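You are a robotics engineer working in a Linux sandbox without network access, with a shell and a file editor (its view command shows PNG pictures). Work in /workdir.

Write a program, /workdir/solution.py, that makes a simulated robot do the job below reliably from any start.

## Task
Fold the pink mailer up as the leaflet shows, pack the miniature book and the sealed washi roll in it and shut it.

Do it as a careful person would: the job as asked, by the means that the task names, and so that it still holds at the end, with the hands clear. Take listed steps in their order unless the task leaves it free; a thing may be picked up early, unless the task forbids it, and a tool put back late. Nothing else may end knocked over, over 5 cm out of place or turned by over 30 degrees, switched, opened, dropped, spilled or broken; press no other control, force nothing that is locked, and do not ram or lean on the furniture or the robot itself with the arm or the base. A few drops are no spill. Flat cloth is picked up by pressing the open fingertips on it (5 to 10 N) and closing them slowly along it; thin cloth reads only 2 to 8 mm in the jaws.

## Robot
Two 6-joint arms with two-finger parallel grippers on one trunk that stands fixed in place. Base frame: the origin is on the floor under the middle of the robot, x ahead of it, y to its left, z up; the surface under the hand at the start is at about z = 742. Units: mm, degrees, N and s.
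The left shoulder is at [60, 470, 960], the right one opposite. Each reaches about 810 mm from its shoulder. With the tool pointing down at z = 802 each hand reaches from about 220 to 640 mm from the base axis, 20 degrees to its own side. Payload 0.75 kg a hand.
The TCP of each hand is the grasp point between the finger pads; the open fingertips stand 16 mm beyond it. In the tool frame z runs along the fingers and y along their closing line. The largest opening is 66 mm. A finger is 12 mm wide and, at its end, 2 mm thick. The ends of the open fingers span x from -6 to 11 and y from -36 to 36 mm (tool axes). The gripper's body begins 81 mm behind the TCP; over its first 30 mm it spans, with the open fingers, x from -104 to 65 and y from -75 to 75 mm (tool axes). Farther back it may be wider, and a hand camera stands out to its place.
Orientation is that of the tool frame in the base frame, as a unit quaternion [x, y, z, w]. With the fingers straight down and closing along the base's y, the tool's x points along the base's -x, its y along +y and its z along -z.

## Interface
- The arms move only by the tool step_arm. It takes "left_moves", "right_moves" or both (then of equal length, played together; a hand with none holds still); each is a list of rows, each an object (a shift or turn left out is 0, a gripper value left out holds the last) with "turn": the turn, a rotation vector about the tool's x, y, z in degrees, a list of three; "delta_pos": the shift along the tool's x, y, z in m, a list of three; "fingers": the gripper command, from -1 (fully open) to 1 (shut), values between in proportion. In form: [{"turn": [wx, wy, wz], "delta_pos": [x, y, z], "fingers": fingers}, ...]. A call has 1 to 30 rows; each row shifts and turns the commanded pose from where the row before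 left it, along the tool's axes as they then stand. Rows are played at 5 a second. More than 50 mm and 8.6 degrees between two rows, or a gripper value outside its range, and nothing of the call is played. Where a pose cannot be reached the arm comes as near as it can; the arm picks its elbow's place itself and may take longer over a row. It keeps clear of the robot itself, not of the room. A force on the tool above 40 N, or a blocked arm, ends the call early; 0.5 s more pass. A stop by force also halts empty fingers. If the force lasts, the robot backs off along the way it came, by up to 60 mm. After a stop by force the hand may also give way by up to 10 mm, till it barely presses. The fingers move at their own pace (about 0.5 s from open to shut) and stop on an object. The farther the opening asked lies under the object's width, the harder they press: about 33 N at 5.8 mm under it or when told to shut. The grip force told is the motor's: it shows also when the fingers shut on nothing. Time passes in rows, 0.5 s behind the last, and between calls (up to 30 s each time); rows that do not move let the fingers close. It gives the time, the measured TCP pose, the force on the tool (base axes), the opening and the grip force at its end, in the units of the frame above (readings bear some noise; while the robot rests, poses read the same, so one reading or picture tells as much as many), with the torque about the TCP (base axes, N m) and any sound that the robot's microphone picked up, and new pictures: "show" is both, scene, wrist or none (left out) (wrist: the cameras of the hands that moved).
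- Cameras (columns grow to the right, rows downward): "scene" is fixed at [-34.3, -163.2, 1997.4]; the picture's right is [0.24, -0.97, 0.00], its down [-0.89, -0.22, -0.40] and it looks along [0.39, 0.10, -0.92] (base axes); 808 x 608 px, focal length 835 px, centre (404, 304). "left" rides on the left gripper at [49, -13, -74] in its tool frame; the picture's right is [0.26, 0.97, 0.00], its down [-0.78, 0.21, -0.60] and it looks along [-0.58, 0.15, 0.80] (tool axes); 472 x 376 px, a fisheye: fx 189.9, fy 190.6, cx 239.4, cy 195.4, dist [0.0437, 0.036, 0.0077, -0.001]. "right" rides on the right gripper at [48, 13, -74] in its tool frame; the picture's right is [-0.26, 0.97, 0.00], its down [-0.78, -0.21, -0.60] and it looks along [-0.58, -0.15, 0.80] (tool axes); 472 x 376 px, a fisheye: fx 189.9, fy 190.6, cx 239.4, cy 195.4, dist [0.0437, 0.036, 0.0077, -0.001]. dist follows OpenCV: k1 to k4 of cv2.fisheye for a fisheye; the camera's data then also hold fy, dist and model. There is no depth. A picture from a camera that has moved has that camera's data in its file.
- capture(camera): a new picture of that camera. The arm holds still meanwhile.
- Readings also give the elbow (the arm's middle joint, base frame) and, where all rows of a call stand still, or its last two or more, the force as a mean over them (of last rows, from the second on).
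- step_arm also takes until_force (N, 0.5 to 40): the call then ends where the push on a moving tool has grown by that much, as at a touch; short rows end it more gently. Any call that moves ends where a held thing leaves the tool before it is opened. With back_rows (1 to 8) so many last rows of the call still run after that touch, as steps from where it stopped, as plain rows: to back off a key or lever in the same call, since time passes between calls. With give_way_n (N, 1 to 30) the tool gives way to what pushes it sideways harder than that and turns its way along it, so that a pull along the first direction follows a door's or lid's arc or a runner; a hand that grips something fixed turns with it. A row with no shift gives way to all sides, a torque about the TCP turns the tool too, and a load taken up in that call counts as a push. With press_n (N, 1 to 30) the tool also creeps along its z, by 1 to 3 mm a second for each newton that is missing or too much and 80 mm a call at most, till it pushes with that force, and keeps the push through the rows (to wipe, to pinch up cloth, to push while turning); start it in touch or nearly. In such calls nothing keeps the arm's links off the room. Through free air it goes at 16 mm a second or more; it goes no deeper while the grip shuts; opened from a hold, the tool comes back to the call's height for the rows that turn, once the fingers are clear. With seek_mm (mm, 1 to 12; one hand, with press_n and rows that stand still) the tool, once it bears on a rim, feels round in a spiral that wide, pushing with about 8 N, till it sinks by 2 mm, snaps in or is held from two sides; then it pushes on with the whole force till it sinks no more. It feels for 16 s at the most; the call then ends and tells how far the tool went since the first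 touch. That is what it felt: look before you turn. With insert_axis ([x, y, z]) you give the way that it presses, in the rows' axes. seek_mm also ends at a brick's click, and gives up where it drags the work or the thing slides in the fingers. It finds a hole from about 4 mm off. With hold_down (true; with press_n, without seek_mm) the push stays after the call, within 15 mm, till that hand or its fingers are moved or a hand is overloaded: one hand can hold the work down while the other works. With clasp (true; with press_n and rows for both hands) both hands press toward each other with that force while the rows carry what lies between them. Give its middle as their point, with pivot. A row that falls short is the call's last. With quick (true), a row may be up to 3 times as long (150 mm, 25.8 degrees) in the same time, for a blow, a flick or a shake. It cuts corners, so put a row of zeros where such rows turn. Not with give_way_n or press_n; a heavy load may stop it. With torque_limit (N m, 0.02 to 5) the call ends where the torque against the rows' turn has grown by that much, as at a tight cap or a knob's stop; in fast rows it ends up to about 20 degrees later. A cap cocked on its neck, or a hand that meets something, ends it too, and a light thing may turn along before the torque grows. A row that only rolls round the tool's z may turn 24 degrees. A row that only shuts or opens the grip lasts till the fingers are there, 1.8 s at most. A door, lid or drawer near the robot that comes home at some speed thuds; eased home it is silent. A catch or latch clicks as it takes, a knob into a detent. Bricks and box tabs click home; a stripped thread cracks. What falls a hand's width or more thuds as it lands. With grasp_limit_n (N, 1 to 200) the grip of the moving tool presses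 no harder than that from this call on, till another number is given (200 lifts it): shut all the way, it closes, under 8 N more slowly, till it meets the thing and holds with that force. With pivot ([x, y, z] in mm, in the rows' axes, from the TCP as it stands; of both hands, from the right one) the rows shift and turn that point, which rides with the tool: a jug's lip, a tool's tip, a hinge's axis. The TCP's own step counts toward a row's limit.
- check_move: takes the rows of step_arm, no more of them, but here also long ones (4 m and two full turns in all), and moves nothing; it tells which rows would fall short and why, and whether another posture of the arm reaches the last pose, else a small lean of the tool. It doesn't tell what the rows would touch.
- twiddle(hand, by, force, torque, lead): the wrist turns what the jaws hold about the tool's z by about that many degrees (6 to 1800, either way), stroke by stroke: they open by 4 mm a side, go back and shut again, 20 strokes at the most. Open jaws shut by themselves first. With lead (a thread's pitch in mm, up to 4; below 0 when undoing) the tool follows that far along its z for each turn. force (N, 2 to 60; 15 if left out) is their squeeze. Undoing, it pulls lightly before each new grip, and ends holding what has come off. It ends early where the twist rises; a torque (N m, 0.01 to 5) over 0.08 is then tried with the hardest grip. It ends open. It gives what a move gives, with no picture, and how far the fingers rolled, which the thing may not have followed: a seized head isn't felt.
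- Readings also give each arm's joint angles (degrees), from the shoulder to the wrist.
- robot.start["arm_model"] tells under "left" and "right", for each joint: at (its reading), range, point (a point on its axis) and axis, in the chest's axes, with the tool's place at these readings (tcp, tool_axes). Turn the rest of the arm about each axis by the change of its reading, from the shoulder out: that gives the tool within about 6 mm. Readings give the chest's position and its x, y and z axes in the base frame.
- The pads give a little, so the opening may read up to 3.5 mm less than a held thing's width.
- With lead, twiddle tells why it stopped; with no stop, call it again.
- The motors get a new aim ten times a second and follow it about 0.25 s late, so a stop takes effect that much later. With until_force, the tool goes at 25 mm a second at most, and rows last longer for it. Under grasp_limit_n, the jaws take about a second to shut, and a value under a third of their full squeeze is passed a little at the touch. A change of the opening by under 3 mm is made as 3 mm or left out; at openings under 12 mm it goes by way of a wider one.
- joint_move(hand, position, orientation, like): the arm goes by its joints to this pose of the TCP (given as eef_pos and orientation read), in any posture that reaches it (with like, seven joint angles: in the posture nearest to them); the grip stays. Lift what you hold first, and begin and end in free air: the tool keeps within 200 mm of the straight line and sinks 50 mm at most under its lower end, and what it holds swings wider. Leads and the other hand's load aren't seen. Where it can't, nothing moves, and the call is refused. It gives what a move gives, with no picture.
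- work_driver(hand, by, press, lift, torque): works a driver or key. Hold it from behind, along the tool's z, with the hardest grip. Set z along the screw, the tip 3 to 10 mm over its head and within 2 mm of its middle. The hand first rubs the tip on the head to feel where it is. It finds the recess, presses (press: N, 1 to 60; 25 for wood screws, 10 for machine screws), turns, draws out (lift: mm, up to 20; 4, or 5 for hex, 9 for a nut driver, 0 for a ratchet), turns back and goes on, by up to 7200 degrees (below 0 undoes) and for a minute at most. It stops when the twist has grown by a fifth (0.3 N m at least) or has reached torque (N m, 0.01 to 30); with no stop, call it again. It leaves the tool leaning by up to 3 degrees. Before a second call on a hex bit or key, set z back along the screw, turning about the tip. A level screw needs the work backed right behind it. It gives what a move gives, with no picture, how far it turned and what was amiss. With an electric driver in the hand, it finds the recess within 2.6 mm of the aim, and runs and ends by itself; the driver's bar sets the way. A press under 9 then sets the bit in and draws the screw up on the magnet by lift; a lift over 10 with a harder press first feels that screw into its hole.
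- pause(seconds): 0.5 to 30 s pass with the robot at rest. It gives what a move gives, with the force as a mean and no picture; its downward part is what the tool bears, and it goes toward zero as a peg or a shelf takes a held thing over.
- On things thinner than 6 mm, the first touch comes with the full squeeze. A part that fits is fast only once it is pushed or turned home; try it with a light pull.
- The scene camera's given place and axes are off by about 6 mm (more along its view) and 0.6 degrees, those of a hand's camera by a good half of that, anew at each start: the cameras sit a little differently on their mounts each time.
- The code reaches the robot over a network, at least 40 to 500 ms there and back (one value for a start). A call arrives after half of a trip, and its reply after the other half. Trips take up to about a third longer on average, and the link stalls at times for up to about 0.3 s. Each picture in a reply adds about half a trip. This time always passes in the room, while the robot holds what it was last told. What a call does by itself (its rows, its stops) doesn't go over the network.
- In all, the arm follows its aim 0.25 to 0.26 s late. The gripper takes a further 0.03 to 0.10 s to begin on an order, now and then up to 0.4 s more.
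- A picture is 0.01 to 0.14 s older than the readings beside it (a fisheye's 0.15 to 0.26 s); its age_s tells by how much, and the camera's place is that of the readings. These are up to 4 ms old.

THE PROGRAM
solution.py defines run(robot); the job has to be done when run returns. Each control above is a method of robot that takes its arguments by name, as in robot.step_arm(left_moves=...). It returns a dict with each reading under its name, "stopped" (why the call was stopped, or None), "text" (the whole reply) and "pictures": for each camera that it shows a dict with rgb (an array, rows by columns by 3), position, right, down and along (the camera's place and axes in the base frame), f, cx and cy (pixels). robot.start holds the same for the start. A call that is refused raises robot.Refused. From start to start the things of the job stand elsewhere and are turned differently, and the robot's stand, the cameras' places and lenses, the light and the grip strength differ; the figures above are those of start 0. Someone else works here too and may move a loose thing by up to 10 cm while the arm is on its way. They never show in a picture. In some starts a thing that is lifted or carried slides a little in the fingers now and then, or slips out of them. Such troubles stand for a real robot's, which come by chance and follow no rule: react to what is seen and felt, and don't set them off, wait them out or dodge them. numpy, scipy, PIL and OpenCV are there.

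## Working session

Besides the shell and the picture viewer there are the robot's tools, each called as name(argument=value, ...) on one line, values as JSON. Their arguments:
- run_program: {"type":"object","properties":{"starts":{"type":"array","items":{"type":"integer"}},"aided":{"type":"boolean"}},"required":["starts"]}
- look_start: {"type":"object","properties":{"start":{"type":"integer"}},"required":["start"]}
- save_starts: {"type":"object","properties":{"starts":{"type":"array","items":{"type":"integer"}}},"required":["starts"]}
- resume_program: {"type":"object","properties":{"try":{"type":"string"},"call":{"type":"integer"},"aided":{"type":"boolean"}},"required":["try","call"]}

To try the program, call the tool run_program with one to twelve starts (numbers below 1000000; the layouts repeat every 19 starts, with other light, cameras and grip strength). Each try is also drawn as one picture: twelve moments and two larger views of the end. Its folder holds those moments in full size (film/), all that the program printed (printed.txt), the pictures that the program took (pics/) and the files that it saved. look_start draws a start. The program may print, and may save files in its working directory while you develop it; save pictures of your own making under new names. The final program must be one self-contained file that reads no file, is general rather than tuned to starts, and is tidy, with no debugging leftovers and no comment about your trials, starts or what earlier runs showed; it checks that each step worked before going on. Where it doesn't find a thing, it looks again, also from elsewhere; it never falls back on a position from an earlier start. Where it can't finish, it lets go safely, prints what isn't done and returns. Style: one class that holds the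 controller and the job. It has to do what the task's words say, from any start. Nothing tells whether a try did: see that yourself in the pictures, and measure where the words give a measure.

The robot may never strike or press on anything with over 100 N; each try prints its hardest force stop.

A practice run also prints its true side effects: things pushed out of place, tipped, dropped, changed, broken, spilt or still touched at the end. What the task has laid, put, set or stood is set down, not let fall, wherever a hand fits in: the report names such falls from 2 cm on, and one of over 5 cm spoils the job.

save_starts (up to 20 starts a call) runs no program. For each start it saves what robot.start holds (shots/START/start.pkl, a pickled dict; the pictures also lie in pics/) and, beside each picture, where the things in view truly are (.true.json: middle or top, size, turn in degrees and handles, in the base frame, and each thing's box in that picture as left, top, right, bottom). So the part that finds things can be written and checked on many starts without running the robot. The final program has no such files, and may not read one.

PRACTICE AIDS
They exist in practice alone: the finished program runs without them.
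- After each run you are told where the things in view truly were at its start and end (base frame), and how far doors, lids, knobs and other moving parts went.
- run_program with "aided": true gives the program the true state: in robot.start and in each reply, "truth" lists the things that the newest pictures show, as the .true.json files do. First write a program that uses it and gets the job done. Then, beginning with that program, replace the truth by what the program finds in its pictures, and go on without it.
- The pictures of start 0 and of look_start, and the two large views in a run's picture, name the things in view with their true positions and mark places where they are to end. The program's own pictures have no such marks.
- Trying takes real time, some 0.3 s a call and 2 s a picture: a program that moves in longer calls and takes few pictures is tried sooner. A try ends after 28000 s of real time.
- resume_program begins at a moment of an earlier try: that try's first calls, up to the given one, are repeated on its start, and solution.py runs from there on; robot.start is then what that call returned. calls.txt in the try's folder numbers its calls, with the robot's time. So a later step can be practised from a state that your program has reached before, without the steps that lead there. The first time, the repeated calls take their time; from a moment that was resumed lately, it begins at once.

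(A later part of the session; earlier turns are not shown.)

run_program(starts=[8,12,13,14,15,16,17,18], aided=true)

```text
start 8: the program ran to its end; ended at 1205 s after 639 calls; force stops 0; side effects: none; picture: runs/072_start8/film.png
truly, at the start (base frame, mm): pink mailer middle [314.0, 68.0, 743.0], turned -108.0 degrees; miniature book middle [513.0, -156.0, 751.0], turned -145.0 degrees; pink mailer inside top [318.0, 67.0, 745.0], turned -108.0 degrees; sealed washi roll middle [479.0, 252.0, 750.0], turned -115.0 degrees; spacer strip middle [612.0, -650.0, 755.0], turned -90.0 degrees; purple album page middle [474.0, -505.0, 756.0], turned -90.0 degrees; blue album page middle [562.0, -505.0, 756.0], turned -90.0 degrees; pink mailer left inner wall middle [369.0, 242.0, 743.0], turned to 0.0 degrees (shut 90.0, open 0.0); pink mailer left wall top middle [359.0, 212.0, 743.0], turned to 0.0 degrees (shut 90.0, open 0.0); pink mailer left outer wall middle [350.0, 180.0, 743.0], turned to -0.0 degrees (shut 90.0, open 0.0); pink mailer left front ear middle [268.0, 196.0, 743.0], turned to -0.0 degrees (shut 90.0, open 0.0); folded blue t-shirt middle [369.0, 420.0, 773.0], turned -89.0 degrees; pink mailer left back ear middle [425.0, 147.0, 743.0], turned to 0.0 degrees (shut 90.0, open 0.0); folded blue t-shirt middle [379.0, 425.0, 752.0], turned -91.0 degrees; yellow album page middle [650.0, -505.0, 756.0], turned -90.0 degrees; pink mailer front wall middle [235.0, 93.0, 743.0], turned to 0.0 degrees (shut 90.0, open 0.0)
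truly, at the end (base frame, mm): pink mailer left wall top middle [366.0, 83.0, 803.0], turned to 82.6 degrees (shut 90.0, open 0.0); pink mailer left outer wall middle [366.0, 87.0, 773.0], turned to 89.6 degrees (shut 90.0, open 0.0); pink mailer left inner wall middle [366.0, 80.0, 774.0], turned to 96.7 degrees (shut 90.0, open 0.0); pink mailer left lid wing middle [367.0, 75.0, 779.0], turned to 89.6 degrees (shut 90.0, open 0.0); folded blue t-shirt middle [369.0, 420.0, 773.0], turned -89.0 degrees; folded blue t-shirt middle [379.0, 425.0, 752.0], turned -91.0 degrees; pink mailer lid middle [366.0, -2.0, 800.0], turned to 91.5 degrees (shut 90.0, open 0.0); purple album page middle [474.0, -505.0, 756.0], turned -90.0 degrees; pink mailer right wall top middle [364.0, -87.0, 803.0], turned to 80.4 degrees (shut 90.0, open 0.0); pink mailer front wall middle [311.0, -1.0, 773.0], turned to 89.3 degrees (shut 90.0, open 0.0); pink mailer tuck flap middle [314.0, -1.0, 772.0], turned to 88.1 degrees (shut 90.0, open 0.0); pink mailer right outer wall middle [364.0, -90.0, 773.0], turned to 89.6 degrees (shut 90.0, open 0.0); pink mailer right front ear middle [333.0, -87.0, 772.0], turned to 89.5 degrees (shut 90.0, open 0.0); pink mailer back wall middle [418.0, -3.0, 773.0], turned to 91.0 degrees (shut 90.0, open 0.0); pink mailer right inner wall middle [364.0, -83.0, 775.0], turned to 98.8 degrees (shut 90.0, open 0.0); pink mailer right lid wing middle [365.0, -79.0, 779.0], turned to 89.0 degrees (shut 90.0, open 0.0)
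truly, parts that move: pink mailer left inner wall turns from 90 (shut) to 0 (open) degrees: 0 at the start, 0 to 109.2 on the way, 96.7 at the end; pink mailer left wall top turns from 90 (shut) to 0 (open) degrees: 0 at the start, -0.2 to 97.8 on the way, 82.6 at the end; pink mailer left outer wall turns from 90 (shut) to 0 (open) degrees: -0 at the start, -0.7 to 90.9 on the way, 89.6 at the end; pink mailer left front ear turns from 90 (shut) to 0 (open) degrees: -0 at the start, -27.8 to 172 on the way, 89.5 at the end; pink mailer left back ear turns from 90 (shut) to 0 (open) degrees: 0 at the start, -33.3 to 172 on the way, 89.5 at the end; pink mailer front wall turns from 90 (shut) to 0 (open) degrees: 0 at the start, 0 to 149.5 on the way, 89.3 at the end; pink mailer right inner wall turns from 90 (shut) to 0 (open) degrees: 0 at the start, 0 to 109.8 on the way, 98.8 at the end; pink mailer right back ear turns from 90 (shut) to 0 (open) degrees: 0 at the start, -33.7 to 172 on the way, 89.5 at the end
aside 10; bend 37; lift 99; crease 193; rears 266; lears 304; lwall 350; rwall 406; roll 482; book 514; rflaps 546; lflaps 586; close 617; END front=89 back=91 lid=92 tuck=88 Lw=90 Lo=90 Lt=83 Li=97 Rfe=90 Rw=89 Ro=90 Rt=80 Ri=99

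start 12: the program ran to its end; ended at 1211 s after 605 calls; force stops 0; side effects: none; picture: runs/072_start12/film.png
truly, at the start (base frame, mm): pink mailer middle [324.0, -107.0, 743.0], turned -77.0 degrees; miniature book middle [442.0, -346.0, 751.0], turned 25.0 degrees; pink mailer inside top [328.0, -106.0, 745.0], turned -77.0 degrees; sealed washi roll middle [535.0, 88.0, 750.0], turned -61.0 degrees; pink mailer right inner wall middle [364.0, -285.0, 743.0], turned to 0.0 degrees (shut 90.0, open 0.0); pink mailer right wall top middle [357.0, -254.0, 743.0], turned to 0.0 degrees (shut 90.0, open 0.0); pink mailer right outer wall middle [350.0, -222.0, 743.0], turned to -0.0 degrees (shut 90.0, open 0.0); pink mailer right back ear middle [428.0, -194.0, 743.0], turned to 0.0 degrees (shut 90.0, open 0.0); pink mailer right front ear middle [268.0, -231.0, 743.0], turned to -0.0 degrees (shut 90.0, open 0.0); pink mailer right lid wing middle [508.0, -166.0, 743.0], turned to 0.0 degrees (shut 90.0, open 0.0); pink mailer back wall middle [405.0, -88.0, 743.0], turned to -0.0 degrees (shut 90.0, open 0.0); blue t-shirt middle [667.0, -386.0, 774.0], its own corners (two of the hem, then the upper outer ends) [[588.0, -390.0, 743.0], [660.0, -382.0, 743.0], [716.0, -484.0, 743.0], [612.0, -309.0, 743.0]], the middle of its top edge [751.0, -408.0, 747.0], 20% lying open; pink mailer lid middle [485.0, -70.0, 743.0], turned to -0.0 degrees (shut 90.0, open 0.0); pink mailer front wall middle [243.0, -125.0, 743.0], turned to 0.0 degrees (shut 90.0, open 0.0); pink mailer tuck flap middle [561.0, -53.0, 743.0], turned to -0.0 degrees (shut 90.0, open 0.0); folded blue t-shirt middle [369.0, 270.0, 773.0], turned -89.0 degrees
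truly, at the end (base frame, mm): folded blue t-shirt middle [369.0, 270.0, 773.0], turned -89.0 degrees; folded blue t-shirt middle [379.0, 274.0, 752.0], turned -91.0 degrees; pink mailer left wall top middle [374.0, 84.0, 803.0], turned to 84.2 degrees (shut 90.0, open 0.0); pink mailer left outer wall middle [374.0, 88.0, 773.0], turned to 89.6 degrees (shut 90.0, open 0.0); pink mailer left inner wall middle [374.0, 81.0, 774.0], turned to 95.1 degrees (shut 90.0, open 0.0); pink mailer left lid wing middle [375.0, 76.0, 779.0], turned to 89.7 degrees (shut 90.0, open 0.0); pink mailer lid middle [374.0, -1.0, 800.0], turned to 91.5 degrees (shut 90.0, open 0.0); pink mailer right wall top middle [372.0, -86.0, 803.0], turned to 80.6 degrees (shut 90.0, open 0.0); pink mailer front wall middle [319.0, 0.0, 773.0], turned to 89.4 degrees (shut 90.0, open 0.0); pink mailer tuck flap middle [322.0, 0.0, 772.0], turned to 88.1 degrees (shut 90.0, open 0.0); pink mailer right outer wall middle [372.0, -89.0, 773.0], turned to 89.6 degrees (shut 90.0, open 0.0); pink mailer right front ear middle [342.0, -86.0, 772.0], turned to 89.5 degrees (shut 90.0, open 0.0); pink mailer right inner wall middle [373.0, -82.0, 775.0], turned to 98.7 degrees (shut 90.0, open 0.0); pink mailer back wall middle [427.0, -1.0, 773.0], turned to 91.0 degrees (shut 90.0, open 0.0); pink mailer right lid wing middle [374.0, -78.0, 779.0], turned to 90.4 degrees (shut 90.0, open 0.0); yellow napkin middle [612.0, 233.0, 766.0], its own corners [[638.0, 330.0, 768.0], [605.0, 228.0, 742.0], [666.0, 134.0, 742.0], [678.0, 299.0, 742.0]], 29% lying open
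truly, parts that move: pink mailer right inner wall turns from 90 (shut) to 0 (open) degrees: 0 at the start, 0 to 109.4 on the way, 98.7 at the end; pink mailer right wall top turns from 90 (shut) to 0 (open) degrees: 0 at the start, -2 to 94.1 on the way, 80.6 at the end; pink mailer right outer wall turns from 90 (shut) to 0 (open) degrees: -0 at the start, -5.8 to 90.5 on the way, 89.6 at the end; pink mailer right back ear turns from 90 (shut) to 0 (open) degrees: 0 at the start, -30.6 to 172 on the way, 89.5 at the end; pink mailer right front ear turns from 90 (shut) to 0 (open) degrees: -0 at the start, -29.2 to 172 on the way, 89.5 at the end; pink mailer right lid wing turns from 90 (shut) to 0 (open) degrees: 0 at the start, -10.2 to 166.3 on the way, 90.4 at the end; pink mailer back wall turns from 90 (shut) to 0 (open) degrees: -0 at the start, -0 to 149.7 on the way, 91 at the end; pink mailer lid turns from 90 (shut) to 0 (open) degrees: -0 at the start, -1.1 to 91.5 on the way, 91.5 at the end
aside 10; bend 34; lift 92; crease 186; rears 231; lears 269; lwall 315; rwall 372; roll 448; book 480; rflaps 512; lflaps 552; close 583; END front=89 back=91 lid=92 tuck=88 Lw=90 Lo=90 Lt=84 Li=95 Rfe=90 Rw=90 Ro=90 Rt=81 Ri=99

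start 13: the program ran to its end; ended at 1392 s after 640 calls; force stops 0; side effects: none; picture: runs/072_start13/film.png
truly, at the start (base frame, mm): pink mailer middle [345.0, -8.0, 743.0], turned -97.0 degrees; miniature book middle [524.0, -312.0, 751.0], turned -14.0 degrees; pink mailer inside top [349.0, -9.0, 745.0], turned -97.0 degrees; sealed washi roll middle [512.0, 159.0, 750.0], turned -100.0 degrees; pink mailer right inner wall middle [323.0, -190.0, 743.0], turned to 0.0 degrees (shut 90.0, open 0.0); pink mailer right wall top middle [327.0, -158.0, 743.0], turned to 0.0 degrees (shut 90.0, open 0.0); pink mailer right outer wall middle [331.0, -126.0, 743.0], turned to -0.0 degrees (shut 90.0, open 0.0); pink mailer left wall top middle [362.0, 141.0, 743.0], turned to 0.0 degrees (shut 90.0, open 0.0); pink mailer right back ear middle [414.0, -126.0, 743.0], turned to 0.0 degrees (shut 90.0, open 0.0); pink mailer left inner wall middle [366.0, 174.0, 743.0], turned to 0.0 degrees (shut 90.0, open 0.0); pink mailer left outer wall middle [359.0, 109.0, 743.0], turned to -0.0 degrees (shut 90.0, open 0.0); pink mailer left front ear middle [276.0, 109.0, 743.0], turned to -0.0 degrees (shut 90.0, open 0.0); pink mailer right front ear middle [251.0, -107.0, 743.0], turned to -0.0 degrees (shut 90.0, open 0.0); folded blue t-shirt middle [369.0, 320.0, 773.0], turned -89.0 degrees; pink mailer left back ear middle [439.0, 90.0, 743.0], turned to 0.0 degrees (shut 90.0, open 0.0); pink mailer right lid wing middle [498.0, -126.0, 743.0], turned to 0.0 degrees (shut 90.0, open 0.0)
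truly, at the end (base frame, mm): folded blue t-shirt middle [369.0, 320.0, 773.0], turned -89.0 degrees; folded blue t-shirt middle [379.0, 325.0, 752.0], turned -91.0 degrees; pink mailer left wall top middle [378.0, 69.0, 803.0], turned to 84.5 degrees (shut 90.0, open 0.0); pink mailer left outer wall middle [378.0, 72.0, 773.0], turned to 89.6 degrees (shut 90.0, open 0.0); pink mailer left inner wall middle [378.0, 65.0, 774.0], turned to 95.6 degrees (shut 90.0, open 0.0); pink mailer left lid wing middle [378.0, 61.0, 779.0], turned to 89.3 degrees (shut 90.0, open 0.0); pink mailer lid middle [373.0, -16.0, 800.0], turned to 91.5 degrees (shut 90.0, open 0.0); pink mailer right wall top middle [367.0, -101.0, 803.0], turned to 80.6 degrees (shut 90.0, open 0.0); pink mailer front wall middle [319.0, -13.0, 773.0], turned to 89.3 degrees (shut 90.0, open 0.0); pink mailer tuck flap middle [322.0, -13.0, 772.0], turned to 88.1 degrees (shut 90.0, open 0.0); pink mailer right outer wall middle [367.0, -105.0, 773.0], turned to 89.6 degrees (shut 90.0, open 0.0); pink mailer right front ear middle [337.0, -99.0, 772.0], turned to 89.5 degrees (shut 90.0, open 0.0); pink mailer right inner wall middle [368.0, -98.0, 775.0], turned to 98.6 degrees (shut 90.0, open 0.0); pink mailer right lid wing middle [369.0, -93.0, 779.0], turned to 91.2 degrees (shut 90.0, open 0.0); pink mailer back wall middle [426.0, -20.0, 773.0], turned to 91.0 degrees (shut 90.0, open 0.0); yellow napkin middle [612.0, 284.0, 766.0], its own corners [[637.0, 380.0, 768.0], [604.0, 279.0, 742.0], [666.0, 184.0, 742.0], [678.0, 350.0, 742.0]], 29% lying open
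truly, parts that move: pink mailer right inner wall turns from 90 (shut) to 0 (open) degrees: 0 at the start, 0 to 110.5 on the way, 98.6 at the end; pink mailer right wall top turns from 90 (shut) to 0 (open) degrees: 0 at the start, -2.8 to 92.9 on the way, 80.6 at the end; pink mailer right outer wall turns from 90 (shut) to 0 (open) degrees: -0 at the start, -6.3 to 90.7 on the way, 89.6 at the end; pink mailer left wall top turns from 90 (shut) to 0 (open) degrees: 0 at the start, -0.2 to 97.9 on the way, 84.5 at the end; pink mailer right back ear turns from 90 (shut) to 0 (open) degrees: 0 at the start, -40.7 to 172 on the way, 89.5 at the end; pink mailer left inner wall turns from 90 (shut) to 0 (open) degrees: 0 at the start, 0 to 110.5 on the way, 95.6 at the end; pink mailer left outer wall turns from 90 (shut) to 0 (open) degrees: -0 at the start, -0.3 to 90.7 on the way, 89.6 at the end; pink mailer left front ear turns from 90 (shut) to 0 (open) degrees: -0 at the start, -35.7 to 172 on the way, 89.5 at the end
aside 10; bend 34; lift 92; crease 186; rears 263; lears 301; lwall 347; rwall 407; roll 482; book 514; rflaps 546; lflaps 586; close 617; END front=89 back=91 lid=92 tuck=88 Lw=89 Lo=90 Lt=84 Li=96 Rfe=90 Rw=91 Ro=90 Rt=81 Ri=99

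start 14: the program ran to its end; ended at 1364 s after 767 calls; force stops 0; side effects: none; picture: runs/072_start14/film.png
truly, at the start (base frame, mm): pink mailer middle [336.0, 109.0, 743.0], turned -108.0 degrees; miniature book middle [468.0, -152.0, 751.0], turned 114.0 degrees; pink mailer inside top [339.0, 108.0, 745.0], turned -108.0 degrees; sealed washi roll middle [546.0, 258.0, 750.0], turned -86.0 degrees; pink mailer right back ear middle [381.0, -19.0, 743.0], turned to 0.0 degrees (shut 90.0, open 0.0); pink mailer right wall top middle [290.0, -34.0, 743.0], turned to 0.0 degrees (shut 90.0, open 0.0); pink mailer right outer wall middle [300.0, -3.0, 743.0], turned to -0.0 degrees (shut 90.0, open 0.0); folded blue t-shirt middle [369.0, 420.0, 773.0], turned -89.0 degrees; pink mailer right inner wall middle [280.0, -65.0, 743.0], turned to 0.0 degrees (shut 90.0, open 0.0); pink mailer right lid wing middle [464.0, -35.0, 743.0], turned to 0.0 degrees (shut 90.0, open 0.0); pink mailer left inner wall middle [391.0, 284.0, 743.0], turned to 0.0 degrees (shut 90.0, open 0.0); folded blue t-shirt middle [379.0, 424.0, 752.0], turned -91.0 degrees; pink mailer left wall top middle [382.0, 253.0, 743.0], turned to 0.0 degrees (shut 90.0, open 0.0); pink mailer back wall middle [415.0, 84.0, 743.0], turned to -0.0 degrees (shut 90.0, open 0.0); pink mailer right front ear middle [224.0, 31.0, 743.0], turned to -0.0 degrees (shut 90.0, open 0.0); pink mailer left outer wall middle [372.0, 222.0, 743.0], turned to -0.0 degrees (shut 90.0, open 0.0)
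truly, at the end (base frame, mm): pink mailer left wall top middle [379.0, 81.0, 803.0], turned to 89.5 degrees (shut 90.0, open 0.0); pink mailer left outer wall middle [379.0, 85.0, 773.0], turned to 89.5 degrees (shut 90.0, open 0.0); pink mailer left inner wall middle [379.0, 77.0, 774.0], turned to 89.8 degrees (shut 90.0, open 0.0); pink mailer left lid wing middle [380.0, 73.0, 779.0], turned to 89.3 degrees (shut 90.0, open 0.0); folded blue t-shirt middle [369.0, 420.0, 773.0], turned -89.0 degrees; folded blue t-shirt middle [379.0, 424.0, 752.0], turned -91.0 degrees; pink mailer lid middle [376.0, -4.0, 800.0], turned to 91.5 degrees (shut 90.0, open 0.0); purple album page middle [474.0, -505.0, 756.0], turned -90.0 degrees; pink mailer right wall top middle [373.0, -89.0, 803.0], turned to 81.6 degrees (shut 90.0, open 0.0); pink mailer front wall middle [322.0, -2.0, 773.0], turned to 89.3 degrees (shut 90.0, open 0.0); pink mailer tuck flap middle [325.0, -2.0, 772.0], turned to 88.1 degrees (shut 90.0, open 0.0); pink mailer right outer wall middle [373.0, -92.0, 773.0], turned to 89.6 degrees (shut 90.0, open 0.0); pink mailer right front ear middle [342.0, -88.0, 772.0], turned to 89.5 degrees (shut 90.0, open 0.0); pink mailer right inner wall middle [373.0, -85.0, 775.0], turned to 97.7 degrees (shut 90.0, open 0.0); pink mailer back wall middle [429.0, -6.0, 773.0], turned to 91.0 degrees (shut 90.0, open 0.0); blue album page middle [562.0, -505.0, 756.0], turned -90.0 degrees
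truly, parts that move: pink mailer right back ear turns from 90 (shut) to 0 (open) degrees: 0 at the start, -29.1 to 172 on the way, 89.5 at the end; pink mailer right wall top turns from 90 (shut) to 0 (open) degrees: 0 at the start, -4.9 to 98.6 on the way, 81.6 at the end; pink mailer right outer wall turns from 90 (shut) to 0 (open) degrees: -0 at the start, -6.3 to 90.5 on the way, 89.6 at the end; pink mailer right inner wall turns from 90 (shut) to 0 (open) degrees: 0 at the start, -0.1 to 109.4 on the way, 97.7 at the end; pink mailer right lid wing turns from 90 (shut) to 0 (open) degrees: 0 at the start, -11.4 to 166.7 on the way, 89 at the end; pink mailer left inner wall turns from 90 (shut) to 0 (open) degrees: 0 at the start, -0.1 to 109.9 on the way, 89.8 at the end; pink mailer left wall top turns from 90 (shut) to 0 (open) degrees: 0 at the start, 0 to 97.4 on the way, 89.5 at the end; pink mailer back wall turns from 90 (shut) to 0 (open) degrees: -0 at the start, -0 to 149.3 on the way, 91 at the end
aside 10; bend 34; lift 96; crease 190; rears 267; lears 305; lwall 351; rwall 409; Trouble: the right outer panel does not stay folded.
Trouble: the right outer panel does not stay folded.
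roll 610; book 642; rflaps 674; lflaps 714; close 745; END front=89 back=91 lid=92 tuck=88 Lw=89 Lo=90 Lt=90 Li=90 Rfe=90 Ro=90 Rt=82 Ri=98

start 15: the program ran to its end; ended at 1178 s after 641 calls; force stops 0; side effects: none; picture: runs/072_start15/film.png
truly, at the start (base frame, mm): pink mailer middle [325.0, 6.0, 743.0], turned -105.0 degrees; miniature book middle [511.0, -215.0, 751.0], turned -108.0 degrees; pink mailer inside top [328.0, 5.0, 745.0], turned -105.0 degrees; sealed washi roll middle [535.0, 164.0, 750.0], turned -69.0 degrees; pink mailer right wall top middle [285.0, -140.0, 743.0], turned to 0.0 degrees (shut 90.0, open 0.0); pink mailer right outer wall middle [293.0, -108.0, 743.0], turned to -0.0 degrees (shut 90.0, open 0.0); pink mailer right back ear middle [375.0, -121.0, 743.0], turned to 0.0 degrees (shut 90.0, open 0.0); pink mailer right inner wall middle [276.0, -171.0, 743.0], turned to 0.0 degrees (shut 90.0, open 0.0); pink mailer right front ear middle [217.0, -77.0, 743.0], turned to -0.0 degrees (shut 90.0, open 0.0); pink mailer right lid wing middle [459.0, -133.0, 743.0], turned to 0.0 degrees (shut 90.0, open 0.0); pink mailer back wall middle [405.0, -16.0, 743.0], turned to -0.0 degrees (shut 90.0, open 0.0); pink mailer front wall middle [244.0, 28.0, 743.0], turned to 0.0 degrees (shut 90.0, open 0.0); pink mailer lid middle [484.0, -38.0, 743.0], turned to -0.0 degrees (shut 90.0, open 0.0); pink mailer tuck flap middle [560.0, -58.0, 743.0], turned to -0.0 degrees (shut 90.0, open 0.0); pink mailer left back ear middle [432.0, 89.0, 743.0], turned to 0.0 degrees (shut 90.0, open 0.0); pink mailer left outer wall middle [356.0, 120.0, 743.0], turned to -0.0 degrees (shut 90.0, open 0.0)
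truly, at the end (base frame, mm): pink mailer left wall top middle [371.0, 81.0, 803.0], turned to 81.8 degrees (shut 90.0, open 0.0); folded blue t-shirt middle [369.0, 370.0, 773.0], turned -89.0 degrees; pink mailer left outer wall middle [372.0, 85.0, 773.0], turned to 89.6 degrees (shut 90.0, open 0.0); pink mailer left inner wall middle [371.0, 78.0, 774.0], turned to 97.5 degrees (shut 90.0, open 0.0); pink mailer left lid wing middle [372.0, 73.0, 779.0], turned to 89.3 degrees (shut 90.0, open 0.0); folded blue t-shirt middle [379.0, 374.0, 752.0], turned -91.0 degrees; pink mailer lid middle [371.0, -4.0, 800.0], turned to 91.5 degrees (shut 90.0, open 0.0); pink mailer right wall top middle [369.0, -89.0, 803.0], turned to 81.0 degrees (shut 90.0, open 0.0); pink mailer front wall middle [316.0, -3.0, 773.0], turned to 89.3 degrees (shut 90.0, open 0.0); pink mailer tuck flap middle [319.0, -3.0, 772.0], turned to 88.1 degrees (shut 90.0, open 0.0); pink mailer right outer wall middle [369.0, -92.0, 773.0], turned to 89.6 degrees (shut 90.0, open 0.0); pink mailer right inner wall middle [369.0, -85.0, 775.0], turned to 98.2 degrees (shut 90.0, open 0.0); pink mailer back wall middle [424.0, -5.0, 773.0], turned to 91.0 degrees (shut 90.0, open 0.0); purple album page middle [474.0, -555.0, 756.0], turned -90.0 degrees; yellow napkin middle [612.0, 333.0, 766.0], its own corners [[638.0, 430.0, 768.0], [605.0, 328.0, 742.0], [666.0, 234.0, 742.0], [678.0, 399.0, 742.0]], 29% lying open; blue album page middle [562.0, -555.0, 756.0], turned -90.0 degrees
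truly, parts that move: pink mailer right wall top turns from 90 (shut) to 0 (open) degrees: 0 at the start, -1.4 to 95.1 on the way, 81 at the end; pink mailer right outer wall turns from 90 (shut) to 0 (open) degrees: -0 at the start, -5.7 to 90.5 on the way, 89.6 at the end; pink mailer right back ear turns from 90 (shut) to 0 (open) degrees: 0 at the start, -32.1 to 172 on the way, 89.5 at the end; pink mailer right inner wall turns from 90 (shut) to 0 (open) degrees: 0 at the start, 0 to 109.6 on the way, 98.2 at the end; pink mailer right front ear turns from 90 (shut) to 0 (open) degrees: -0 at the start, -34.8 to 172 on the way, 89.5 at the end; pink mailer right lid wing turns from 90 (shut) to 0 (open) degrees: 0 at the start, -8 to 165 on the way, 89 at the end; pink mailer back wall turns from 90 (shut) to 0 (open) degrees: -0 at the start, -0.1 to 150.2 on the way, 91 at the end; pink mailer front wall turns from 90 (shut) to 0 (open) degrees: 0 at the start, 0 to 151.7 on the way, 89.3 at the end
aside 10; bend 34; lift 92; crease 186; rears 263; lears 301; lwall 347; rwall 404; roll 482; book 514; rflaps 546; lflaps 586; close 617; END front=89 back=91 lid=92 tuck=88 Lw=89 Lo=90 Lt=82 Li=98 Ro=90 Rt=81 Ri=98

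start 16: the program ran to its end; ended at 1083 s after 633 calls; force stops 0; side effects: none; picture: runs/072_start16/film.png
truly, at the start (base frame, mm): pink mailer middle [285.0, -51.0, 743.0], turned -90.0 degrees; miniature book middle [503.0, -255.0, 751.0], turned -17.0 degrees; pink mailer inside top [289.0, -51.0, 745.0], turned -90.0 degrees; sealed washi roll middle [479.0, 155.0, 750.0], turned -80.0 degrees; pink mailer right back ear middle [366.0, -160.0, 743.0], turned to 0.0 degrees (shut 90.0, open 0.0); pink mailer right lid wing middle [450.0, -151.0, 743.0], turned to 0.0 degrees (shut 90.0, open 0.0); pink mailer right outer wall middle [284.0, -169.0, 743.0], turned to -0.0 degrees (shut 90.0, open 0.0); pink mailer right wall top middle [284.0, -202.0, 743.0], turned to 0.0 degrees (shut 90.0, open 0.0); pink mailer right inner wall middle [283.0, -234.0, 743.0], turned to 0.0 degrees (shut 90.0, open 0.0); pink mailer left back ear middle [367.0, 57.0, 743.0], turned to 0.0 degrees (shut 90.0, open 0.0); pink mailer back wall middle [368.0, -52.0, 743.0], turned to -0.0 degrees (shut 90.0, open 0.0); pink mailer left wall top middle [286.0, 100.0, 743.0], turned to 0.0 degrees (shut 90.0, open 0.0); pink mailer left outer wall middle [285.0, 67.0, 743.0], turned to -0.0 degrees (shut 90.0, open 0.0); pink mailer left inner wall middle [286.0, 132.0, 743.0], turned to 0.0 degrees (shut 90.0, open 0.0); pink mailer lid middle [450.0, -52.0, 743.0], turned to -0.0 degrees (shut 90.0, open 0.0); pink mailer left lid wing middle [451.0, 46.0, 743.0], turned to 0.0 degrees (shut 90.0, open 0.0)
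truly, at the end (base frame, mm): folded blue t-shirt middle [369.0, 320.0, 773.0], turned -89.0 degrees; folded blue t-shirt middle [379.0, 325.0, 752.0], turned -91.0 degrees; pink mailer left wall top middle [373.0, 75.0, 803.0], turned to 84.4 degrees (shut 90.0, open 0.0); pink mailer left outer wall middle [373.0, 79.0, 773.0], turned to 89.6 degrees (shut 90.0, open 0.0); pink mailer left inner wall middle [373.0, 71.0, 774.0], turned to 94.9 degrees (shut 90.0, open 0.0); pink mailer left lid wing middle [374.0, 67.0, 779.0], turned to 89.0 degrees (shut 90.0, open 0.0); pink mailer lid middle [371.0, -10.0, 800.0], turned to 91.5 degrees (shut 90.0, open 0.0); pink mailer right wall top middle [368.0, -95.0, 803.0], turned to 81.3 degrees (shut 90.0, open 0.0); pink mailer front wall middle [316.0, -8.0, 773.0], turned to 89.3 degrees (shut 90.0, open 0.0); pink mailer tuck flap middle [319.0, -8.0, 772.0], turned to 88.1 degrees (shut 90.0, open 0.0); pink mailer right outer wall middle [368.0, -98.0, 773.0], turned to 89.6 degrees (shut 90.0, open 0.0); pink mailer right front ear middle [337.0, -94.0, 772.0], turned to 89.5 degrees (shut 90.0, open 0.0); pink mailer right inner wall middle [368.0, -91.0, 775.0], turned to 97.9 degrees (shut 90.0, open 0.0); pink mailer right lid wing middle [369.0, -87.0, 779.0], turned to 89.0 degrees (shut 90.0, open 0.0); pink mailer back wall middle [424.0, -12.0, 773.0], turned to 91.0 degrees (shut 90.0, open 0.0); yellow napkin middle [612.0, 284.0, 766.0], its own corners [[637.0, 380.0, 768.0], [604.0, 279.0, 742.0], [666.0, 184.0, 742.0], [678.0, 350.0, 742.0]], 29% lying open
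truly, parts that move: pink mailer right back ear turns from 90 (shut) to 0 (open) degrees: 0 at the start, -33.8 to 172 on the way, 89.5 at the end; pink mailer right lid wing turns from 90 (shut) to 0 (open) degrees: 0 at the start, -9.7 to 165.4 on the way, 89 at the end; pink mailer right outer wall turns from 90 (shut) to 0 (open) degrees: -0 at the start, -6.2 to 90.5 on the way, 89.6 at the end; pink mailer right wall top turns from 90 (shut) to 0 (open) degrees: 0 at the start, -1.3 to 98.5 on the way, 81.3 at the end; pink mailer right inner wall turns from 90 (shut) to 0 (open) degrees: 0 at the start, 0 to 107.1 on the way, 97.9 at the end; pink mailer left back ear turns from 90 (shut) to 0 (open) degrees: 0 at the start, -33.5 to 172 on the way, 89.5 at the end; pink mailer back wall turns from 90 (shut) to 0 (open) degrees: -0 at the start, -0.3 to 150.9 on the way, 91 at the end; pink mailer left wall top turns from 90 (shut) to 0 (open) degrees: 0 at the start, -0.6 to 98.2 on the way, 84.4 at the end
aside 10; bend 34; lift 92; crease 186; rears 259; lears 297; lwall 343; rwall 401; roll 476; book 508; rflaps 540; lflaps 580; close 611; END front=89 back=91 lid=92 tuck=88 Lw=89 Lo=90 Lt=84 Li=95 Rfe=90 Rw=89 Ro=90 Rt=81 Ri=98

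start 17: the program ran to its end; ended at 1221 s after 639 calls; force stops 0; side effects: none; picture: runs/072_start17/film.png
truly, at the start (base frame, mm): pink mailer middle [301.0, 24.0, 743.0], turned -102.0 degrees; miniature book middle [428.0, -258.0, 751.0], turned 142.0 degrees; pink mailer inside top [305.0, 24.0, 745.0], turned -102.0 degrees; sealed washi roll middle [550.0, 189.0, 750.0], turned -94.0 degrees; pink mailer right lid wing middle [443.0, -107.0, 743.0], turned to 0.0 degrees (shut 90.0, open 0.0); pink mailer right back ear middle [359.0, -99.0, 743.0], turned to 0.0 degrees (shut 90.0, open 0.0); pink mailer right inner wall middle [263.0, -155.0, 743.0], turned to 0.0 degrees (shut 90.0, open 0.0); pink mailer right wall top middle [269.0, -123.0, 743.0], turned to 0.0 degrees (shut 90.0, open 0.0); pink mailer right outer wall middle [276.0, -91.0, 743.0], turned to -0.0 degrees (shut 90.0, open 0.0); pink mailer left outer wall middle [326.0, 140.0, 743.0], turned to -0.0 degrees (shut 90.0, open 0.0); pink mailer left wall top middle [332.0, 172.0, 743.0], turned to 0.0 degrees (shut 90.0, open 0.0); pink mailer lid middle [463.0, -10.0, 743.0], turned to -0.0 degrees (shut 90.0, open 0.0); pink mailer left inner wall middle [339.0, 204.0, 743.0], turned to 0.0 degrees (shut 90.0, open 0.0); pink mailer back wall middle [383.0, 7.0, 743.0], turned to -0.0 degrees (shut 90.0, open 0.0); pink mailer left front ear middle [243.0, 148.0, 743.0], turned to -0.0 degrees (shut 90.0, open 0.0); pink mailer left back ear middle [404.0, 114.0, 743.0], turned to 0.0 degrees (shut 90.0, open 0.0)
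truly, at the end (base frame, mm): pink mailer left wall top middle [379.0, 82.0, 803.0], turned to 81.4 degrees (shut 90.0, open 0.0); folded blue t-shirt middle [369.0, 370.0, 773.0], turned -89.0 degrees; pink mailer left outer wall middle [380.0, 85.0, 773.0], turned to 89.6 degrees (shut 90.0, open 0.0); pink mailer left inner wall middle [379.0, 78.0, 775.0], turned to 97.8 degrees (shut 90.0, open 0.0); pink mailer left lid wing middle [380.0, 73.0, 779.0], turned to 89.9 degrees (shut 90.0, open 0.0); folded blue t-shirt middle [379.0, 374.0, 752.0], turned -91.0 degrees; pink mailer lid middle [378.0, -4.0, 800.0], turned to 91.5 degrees (shut 90.0, open 0.0); pink mailer right wall top middle [375.0, -89.0, 803.0], turned to 81.3 degrees (shut 90.0, open 0.0); pink mailer front wall middle [323.0, -2.0, 773.0], turned to 89.3 degrees (shut 90.0, open 0.0); pink mailer tuck flap middle [326.0, -2.0, 772.0], turned to 88.1 degrees (shut 90.0, open 0.0); pink mailer right outer wall middle [375.0, -92.0, 773.0], turned to 89.6 degrees (shut 90.0, open 0.0); pink mailer right front ear middle [344.0, -88.0, 772.0], turned to 89.5 degrees (shut 90.0, open 0.0); pink mailer right inner wall middle [375.0, -85.0, 775.0], turned to 97.9 degrees (shut 90.0, open 0.0); pink mailer back wall middle [431.0, -5.0, 773.0], turned to 91.0 degrees (shut 90.0, open 0.0); purple album page middle [474.0, -555.0, 756.0], turned -90.0 degrees; yellow napkin middle [612.0, 333.0, 766.0], its own corners [[638.0, 430.0, 768.0], [605.0, 328.0, 742.0], [666.0, 234.0, 742.0], [678.0, 399.0, 742.0]], 29% lying open
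truly, parts that move: pink mailer right lid wing turns from 90 (shut) to 0 (open) degrees: 0 at the start, -11.3 to 167.1 on the way, 91.1 at the end; pink mailer right back ear turns from 90 (shut) to 0 (open) degrees: 0 at the start, -33.1 to 172 on the way, 89.5 at the end; pink mailer right inner wall turns from 90 (shut) to 0 (open) degrees: 0 at the start, -0.2 to 110.6 on the way, 97.9 at the end; pink mailer right wall top turns from 90 (shut) to 0 (open) degrees: 0 at the start, -1.3 to 94 on the way, 81.3 at the end; pink mailer right outer wall turns from 90 (shut) to 0 (open) degrees: -0 at the start, -6 to 90.5 on the way, 89.6 at the end; pink mailer left outer wall turns from 90 (shut) to 0 (open) degrees: -0 at the start, -0.3 to 90.8 on the way, 89.6 at the end; pink mailer left wall top turns from 90 (shut) to 0 (open) degrees: 0 at the start, 0 to 97.7 on the way, 81.4 at the end; pink mailer lid turns from 90 (shut) to 0 (open) degrees: -0 at the start, -0.9 to 91.5 on the way, 91.5 at the end
aside 10; bend 34; lift 96; crease 190; rears 267; lears 305; lwall 346; rwall 405; roll 482; book 514; rflaps 546; lflaps 586; close 617; END front=89 back=91 lid=92 tuck=88 Lw=90 Lo=90 Lt=81 Li=98 Rfe=90 Ro=90 Rt=81 Ri=98

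start 18: the program ran to its end; ended at 1182 s after 637 calls; force stops 0; side effects: none; picture: runs/072_start18/film.png
truly, at the start (base frame, mm): pink mailer middle [310.0, -105.0, 743.0], turned -67.0 degrees; miniature book middle [481.0, -353.0, 751.0], turned -67.0 degrees; pink mailer inside top [314.0, -103.0, 745.0], turned -67.0 degrees; sealed washi roll middle [542.0, 108.0, 750.0], turned -106.0 degrees; pink mailer left back ear middle [343.0, 27.0, 743.0], turned to 0.0 degrees (shut 90.0, open 0.0); pink mailer left lid wing middle [425.0, 50.0, 743.0], turned to 0.0 degrees (shut 90.0, open 0.0); pink mailer left outer wall middle [264.0, 4.0, 743.0], turned to -0.0 degrees (shut 90.0, open 0.0); pink mailer back wall middle [387.0, -72.0, 743.0], turned to -0.0 degrees (shut 90.0, open 0.0); pink mailer left wall top middle [251.0, 34.0, 743.0], turned to 0.0 degrees (shut 90.0, open 0.0); pink mailer left inner wall middle [239.0, 64.0, 743.0], turned to 0.0 degrees (shut 90.0, open 0.0); pink mailer lid middle [462.0, -41.0, 743.0], turned to -0.0 degrees (shut 90.0, open 0.0); pink mailer left front ear middle [192.0, -37.0, 743.0], turned to -0.0 degrees (shut 90.0, open 0.0); pink mailer tuck flap middle [534.0, -10.0, 743.0], turned to -0.0 degrees (shut 90.0, open 0.0); pink mailer front wall middle [233.0, -137.0, 743.0], turned to 0.0 degrees (shut 90.0, open 0.0); pink mailer right back ear middle [428.0, -173.0, 743.0], turned to 0.0 degrees (shut 90.0, open 0.0); pink mailer right lid wing middle [501.0, -131.0, 743.0], turned to 0.0 degrees (shut 90.0, open 0.0)
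truly, at the end (base frame, mm): folded blue t-shirt middle [369.0, 270.0, 773.0], turned -89.0 degrees; folded blue t-shirt middle [379.0, 274.0, 752.0], turned -91.0 degrees; pink mailer left wall top middle [375.0, 78.0, 803.0], turned to 82.7 degrees (shut 90.0, open 0.0); pink mailer left outer wall middle [375.0, 82.0, 773.0], turned to 89.6 degrees (shut 90.0, open 0.0); pink mailer left inner wall middle [375.0, 75.0, 774.0], turned to 96.6 degrees (shut 90.0, open 0.0); pink mailer left lid wing middle [376.0, 71.0, 779.0], turned to 89.0 degrees (shut 90.0, open 0.0); pink mailer lid middle [372.0, -7.0, 800.0], turned to 91.5 degrees (shut 90.0, open 0.0); pink mailer right wall top middle [367.0, -92.0, 803.0], turned to 80.0 degrees (shut 90.0, open 0.0); pink mailer front wall middle [317.0, -4.0, 773.0], turned to 89.3 degrees (shut 90.0, open 0.0); pink mailer tuck flap middle [320.0, -4.0, 772.0], turned to 88.1 degrees (shut 90.0, open 0.0); pink mailer right outer wall middle [367.0, -95.0, 773.0], turned to 89.6 degrees (shut 90.0, open 0.0); pink mailer right front ear middle [337.0, -90.0, 772.0], turned to 89.5 degrees (shut 90.0, open 0.0); pink mailer right inner wall middle [368.0, -88.0, 775.0], turned to 99.2 degrees (shut 90.0, open 0.0); pink mailer right lid wing middle [369.0, -84.0, 779.0], turned to 89.0 degrees (shut 90.0, open 0.0); pink mailer back wall middle [425.0, -9.0, 773.0], turned to 91.0 degrees (shut 90.0, open 0.0); yellow napkin middle [612.0, 233.0, 766.0], its own corners [[638.0, 330.0, 768.0], [605.0, 228.0, 742.0], [666.0, 134.0, 742.0], [679.0, 299.0, 742.0]], 29% lying open
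truly, parts that move: pink mailer left back ear turns from 90 (shut) to 0 (open) degrees: 0 at the start, -33.2 to 172 on the way, 89.5 at the end; pink mailer left lid wing turns from 90 (shut) to 0 (open) degrees: 0 at the start, 0 to 165.7 on the way, 89 at the end; pink mailer left outer wall turns from 90 (shut) to 0 (open) degrees: -0 at the start, -0.1 to 90.9 on the way, 89.6 at the end; pink mailer back wall turns from 90 (shut) to 0 (open) degrees: -0 at the start, -0 to 150.6 on the way, 91 at the end; pink mailer left wall top turns from 90 (shut) to 0 (open) degrees: 0 at the start, 0 to 98.6 on the way, 82.7 at the end; pink mailer left inner wall turns from 90 (shut) to 0 (open) degrees: 0 at the start, 0 to 108.8 on the way, 96.6 at the end; pink mailer lid turns from 90 (shut) to 0 (open) degrees: -0 at the start, -1 to 91.5 on the way, 91.5 at the end; pink mailer left front ear turns from 90 (shut) to 0 (open) degrees: -0 at the start, -31.9 to 172 on the way, 89.5 at the end
aside 10; bend 34; lift 96; crease 190; rears 263; lears 301; lwall 347; rwall 406; roll 480; book 512; rflaps 544; lflaps 584; close 615; END front=89 back=91 lid=92 tuck=88 Lw=89 Lo=90 Lt=83 Li=97 Rfe=90 Rw=89 Ro=90 Rt=80 Ri=99
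```

```bash
cd /workdir
awk '/MARK rwall/,/MARK roll/' runs/072_start14/log.txt | grep -v "drag\|attempt\|hold \|held\|STOPPED" | cut -c1-125 | head -64; grep "fold Ri" runs/07[12]_start*/log.txt | cut -c10-50 | tr '\n' '|'
```

```text
MARK rwall call 409 t 705
~  (428) low 22.0 [   6.4 -195.3    5.7] op41.8 F[ -9 -16  15] 
~  (429) [10.  0. 22.] [   9.4 -189.3   26.1] op41.4 F[ -2 -11   0] 
~  (430) [22.  1. 22.] [   8.8 -167.5   53.5] op40.3 F[ 1 -5  1] 
~  (431) [35.  5. 23.] [   1.6 -138.5   74.9] op40.0 F[ 1  0 -4] 
~  (432) [48. 11. 25.] [  -0.1 -106.8   94.3] op40.0 F[ 1  0 -3] 
~  (433) [60 13 45] [ -7.  -82.2 100. ] op34.2 F[-2 -4  1] 
~  (434) [76 13 55] [-10.  -51.9  92.8] op31.0 F[-3 -4  0] 
 (435) [89 13 65] [-10.2 -31.2 78. ] op28.1 F[-3 -4 1] 
 (440) fold Ro:-8/nan n196,172 e-2,-1,-1 Ri=21 @370,-66 y2 | off Ri30/21
~  (445) low 26.2 [   2.2 -175.7    8.9] op40.0 F[-3 -2  4] 
~  (446) [10.  0. 30.] [   2.2 -167.    28.5] op40.0 F[-1  0 -4] 
~  (447) [22.  1. 30.] [   1.9 -153.3   51.7] op40.0 F[ 1  1 -5] 
~  (448) [35.  5. 31.] [   2.  -129.8   75.2] op40.0 F[ 0  1 -3] 
~  (449) [48. 11. 33.] [  0.1 -97.9  90.4] op40.0 F[ 1  0 -4] 
~  (450) [60 13 45] [ -4.9 -80.9 101.6] op32.8 F[ 0  0 -4] 
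~  (451) [76 13 55] [ -8.5 -51.5  92.6] op29.9 F[-3 -4  0] 
 (452) [89 13 65] [-9.4 -32.1 77.8] op27.0 F[-3 -5 1] 
 (457) fold Ro:-12/nan n180,170 e-2,-1,0 Ri=14 @370,-66 y1 | off Ri27/14
Trouble: the right outer panel does not stay folded.
~  (482) low 23.9 [   4.  -179.4    8.8] op40.0 F[-2 -3  4] 
~  (483) [10.  0. 26.] [   2.5 -170.9   27.7] op40.0 F[ 0  0 -4] 
~  (484) [22.  1. 26.] [   2.5 -158.4   51.8] op40.0 F[ 1  1 -2] 
~  (485) [35.  5. 27.] [   1.1 -135.6   74.3] op40.0 F[ 0  0 -4] 
~  (486) [48. 11. 29.] [  -0.4 -103.1   93. ] op40.0 F[ 1  1 -3] 
~  (487) [60 13 45] [ -5.5 -81.7 102.2] op33.8 F[-3 -3  0] 
~  (488) [76 13 55] [ -8.5 -52.5  92.8] op31.0 F[-3 -4  1] 
 (489) [89 13 65] [-9.8 -32.9 78.5] op27.7 F[-3 -4 1] 
 (494) fold Ro:-12/nan n191,170 e-3,-1,-0  @369,-66 y2 | off Ri26/13
~  (499) low 23.9 [   1.7 -177.7    9. ] op40.0 F[-3 -3  4] 
~  (500) [10.  0. 26.] [   2.1 -171.1   29.3] op40.0 F[ 0  0 -5] 
~  (501) [22.  1. 26.] [   2.2 -158.2   51.4] op40.0 F[ 0  1 -4] 
~  (502) [35.  5. 27.] [   2.4 -135.5   75.6] op40.0 F[ 1  0 -3] 
~  (503) [48. 11. 29.] [   1.  -102.6   93.9] op40.0 F[ 2  2 -3] 
~  (504) [60 13 45] [ -5.3 -81.8 102.4] op33.8 F[-3 -2 -1] 
~  (505) [76 13 55] [ -8.8 -53.4  93. ] op31.0 F[-1 -1  1] 
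 (506) [89 13 65] [-10.2 -32.6 77.8] op28.1 F[-3 -4 1] 
 (511) fold Ro:-12/nan n181,170 e-3,-1,-0  @369,-66 y2 | off Ri26/12
Trouble: the right outer panel does not stay folded.
~  (536) low 23.5 [   5.7 -190.     8.1] op41.4 F[ -8 -11  13] 
~  (537) [10.  0. 25.] [   2.8 -172.3   28.3] op40.3 F[ 0  0 -3] 
~  (538) [22.  1. 25.] [   2.2 -159.8   51.2] op40.3 F[ 0  0 -4] 
~  (539) [35.  5. 26.] [   1.9 -137.5   75.9] op40.3 F[ 1  0 -3] 
~  (540) [48. 11. 28.] [  -0.2 -105.4   92.8] op40.3 F[ 1  1 -3] 
~  (541) [60 13 45] [ -5.5 -83.  100.5] op34.2 F[-3 -3  0] 
~  (542) [76 13 55] [ -8.4 -52.9  93.3] op31.3 F[-4 -4  1] 
 (543) [89 13 65] [-8.8 -33.  78.5] op28.1 F[-4 -4 0] 
 (548) fold Ro:-7/nan n200,183 e-3,-2,-1  @366,-62 y3 | off Ri22/12 Li99/90 Lt77/90
~  (553) low 21.5 [   5.1 -192.2    6. ] op41.4 F[ -6 -12   9] 
~  (554) [10.  0. 22.] [   6.  -183.9   27.2] op40.7 F[-1 -6 -1] 
~  (555) [22.  1. 22.] [   5.5 -166.6   52. ] op40.3 F[ 0 -2 -2] 
~  (556) [35.  5. 23.] [   4.3 -144.6   76. ] op40.3 F[ 1 -1 -4] 
~  (557) [48. 11. 25.] [   1.7 -111.8   95.9] op40.3 F[ 1 -1 -2] 
~  (558) [60 13 45] [ -3.4 -84.6 101.8] op34.6 F[-3 -4  1] 
~  (559) [76 13 55] [ -6.2 -54.2  95.4] op31.7 F[-3 -4  2] 
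 (560) [89 13 65] [-7.8 -32.2 81. ] op28.4 F[-3 -4 2] 
 (565) fold Ro:40/nan n203,194 e-3,-1,-0 Ri=32 @366,-61 y3 | off Li99/90 Lt77/90
~  (568) (60, 3, 40) [   1.6 -122.    63.8] op0.0 F[-2  0  2] 
~  (569) (76, 6, 42) [   0.6 -102.7   69.4] op0.0 F[-2 -2  4] 
~  (570) (90, 10, 45) [ -0.7 -85.   70.6] op0.0 F[-4 -6  5] 
~  (571) (90, 35, 50) [ -5.7 -72.3  65.3] op0.0 F[-1 -3  9] 
 (572) (90, 75, 45) [-5.8 -69.9 60.2] op0.0 F[1 -2 18] 
 (573) (90, 92, 40) [-5.7 -69.4 60.1] op0.0 F[1 -1 22] 
 (577) fold Rt:50/50 n225,114 e-3,-1,-0 Ro=50 Rt=50 @366,-61 y3 | off Ri43/33 Li99/90 Lt76/90
start10/log.txt: (91) fold Ri:19/17 n204,|start11/log.txt: (91) fold Ri:18/18 n203,|start7/log.txt: (91) fold Ri:20/20 n199,1|start9/log.txt: (91) fold Ri:16/12 n195,1|start12/log.txt: (91) fold Ri:17/19 n207,|start13/log.txt: (91) fold Ri:21/23 n202,|start14/log.txt: (95) fold Ri:17/18 n206,|start15/log.txt: (91) fold Ri:17/18 n206,|start16/log.txt: (91) fold Ri:16/16 n205,|start17/log.txt: (95) fold Ri:17/18 n217,|start18/log.txt: (95) fold Ri:17/18 n208,|start8/log.txt: (98) fold Ri:17/19 n156,1|
```

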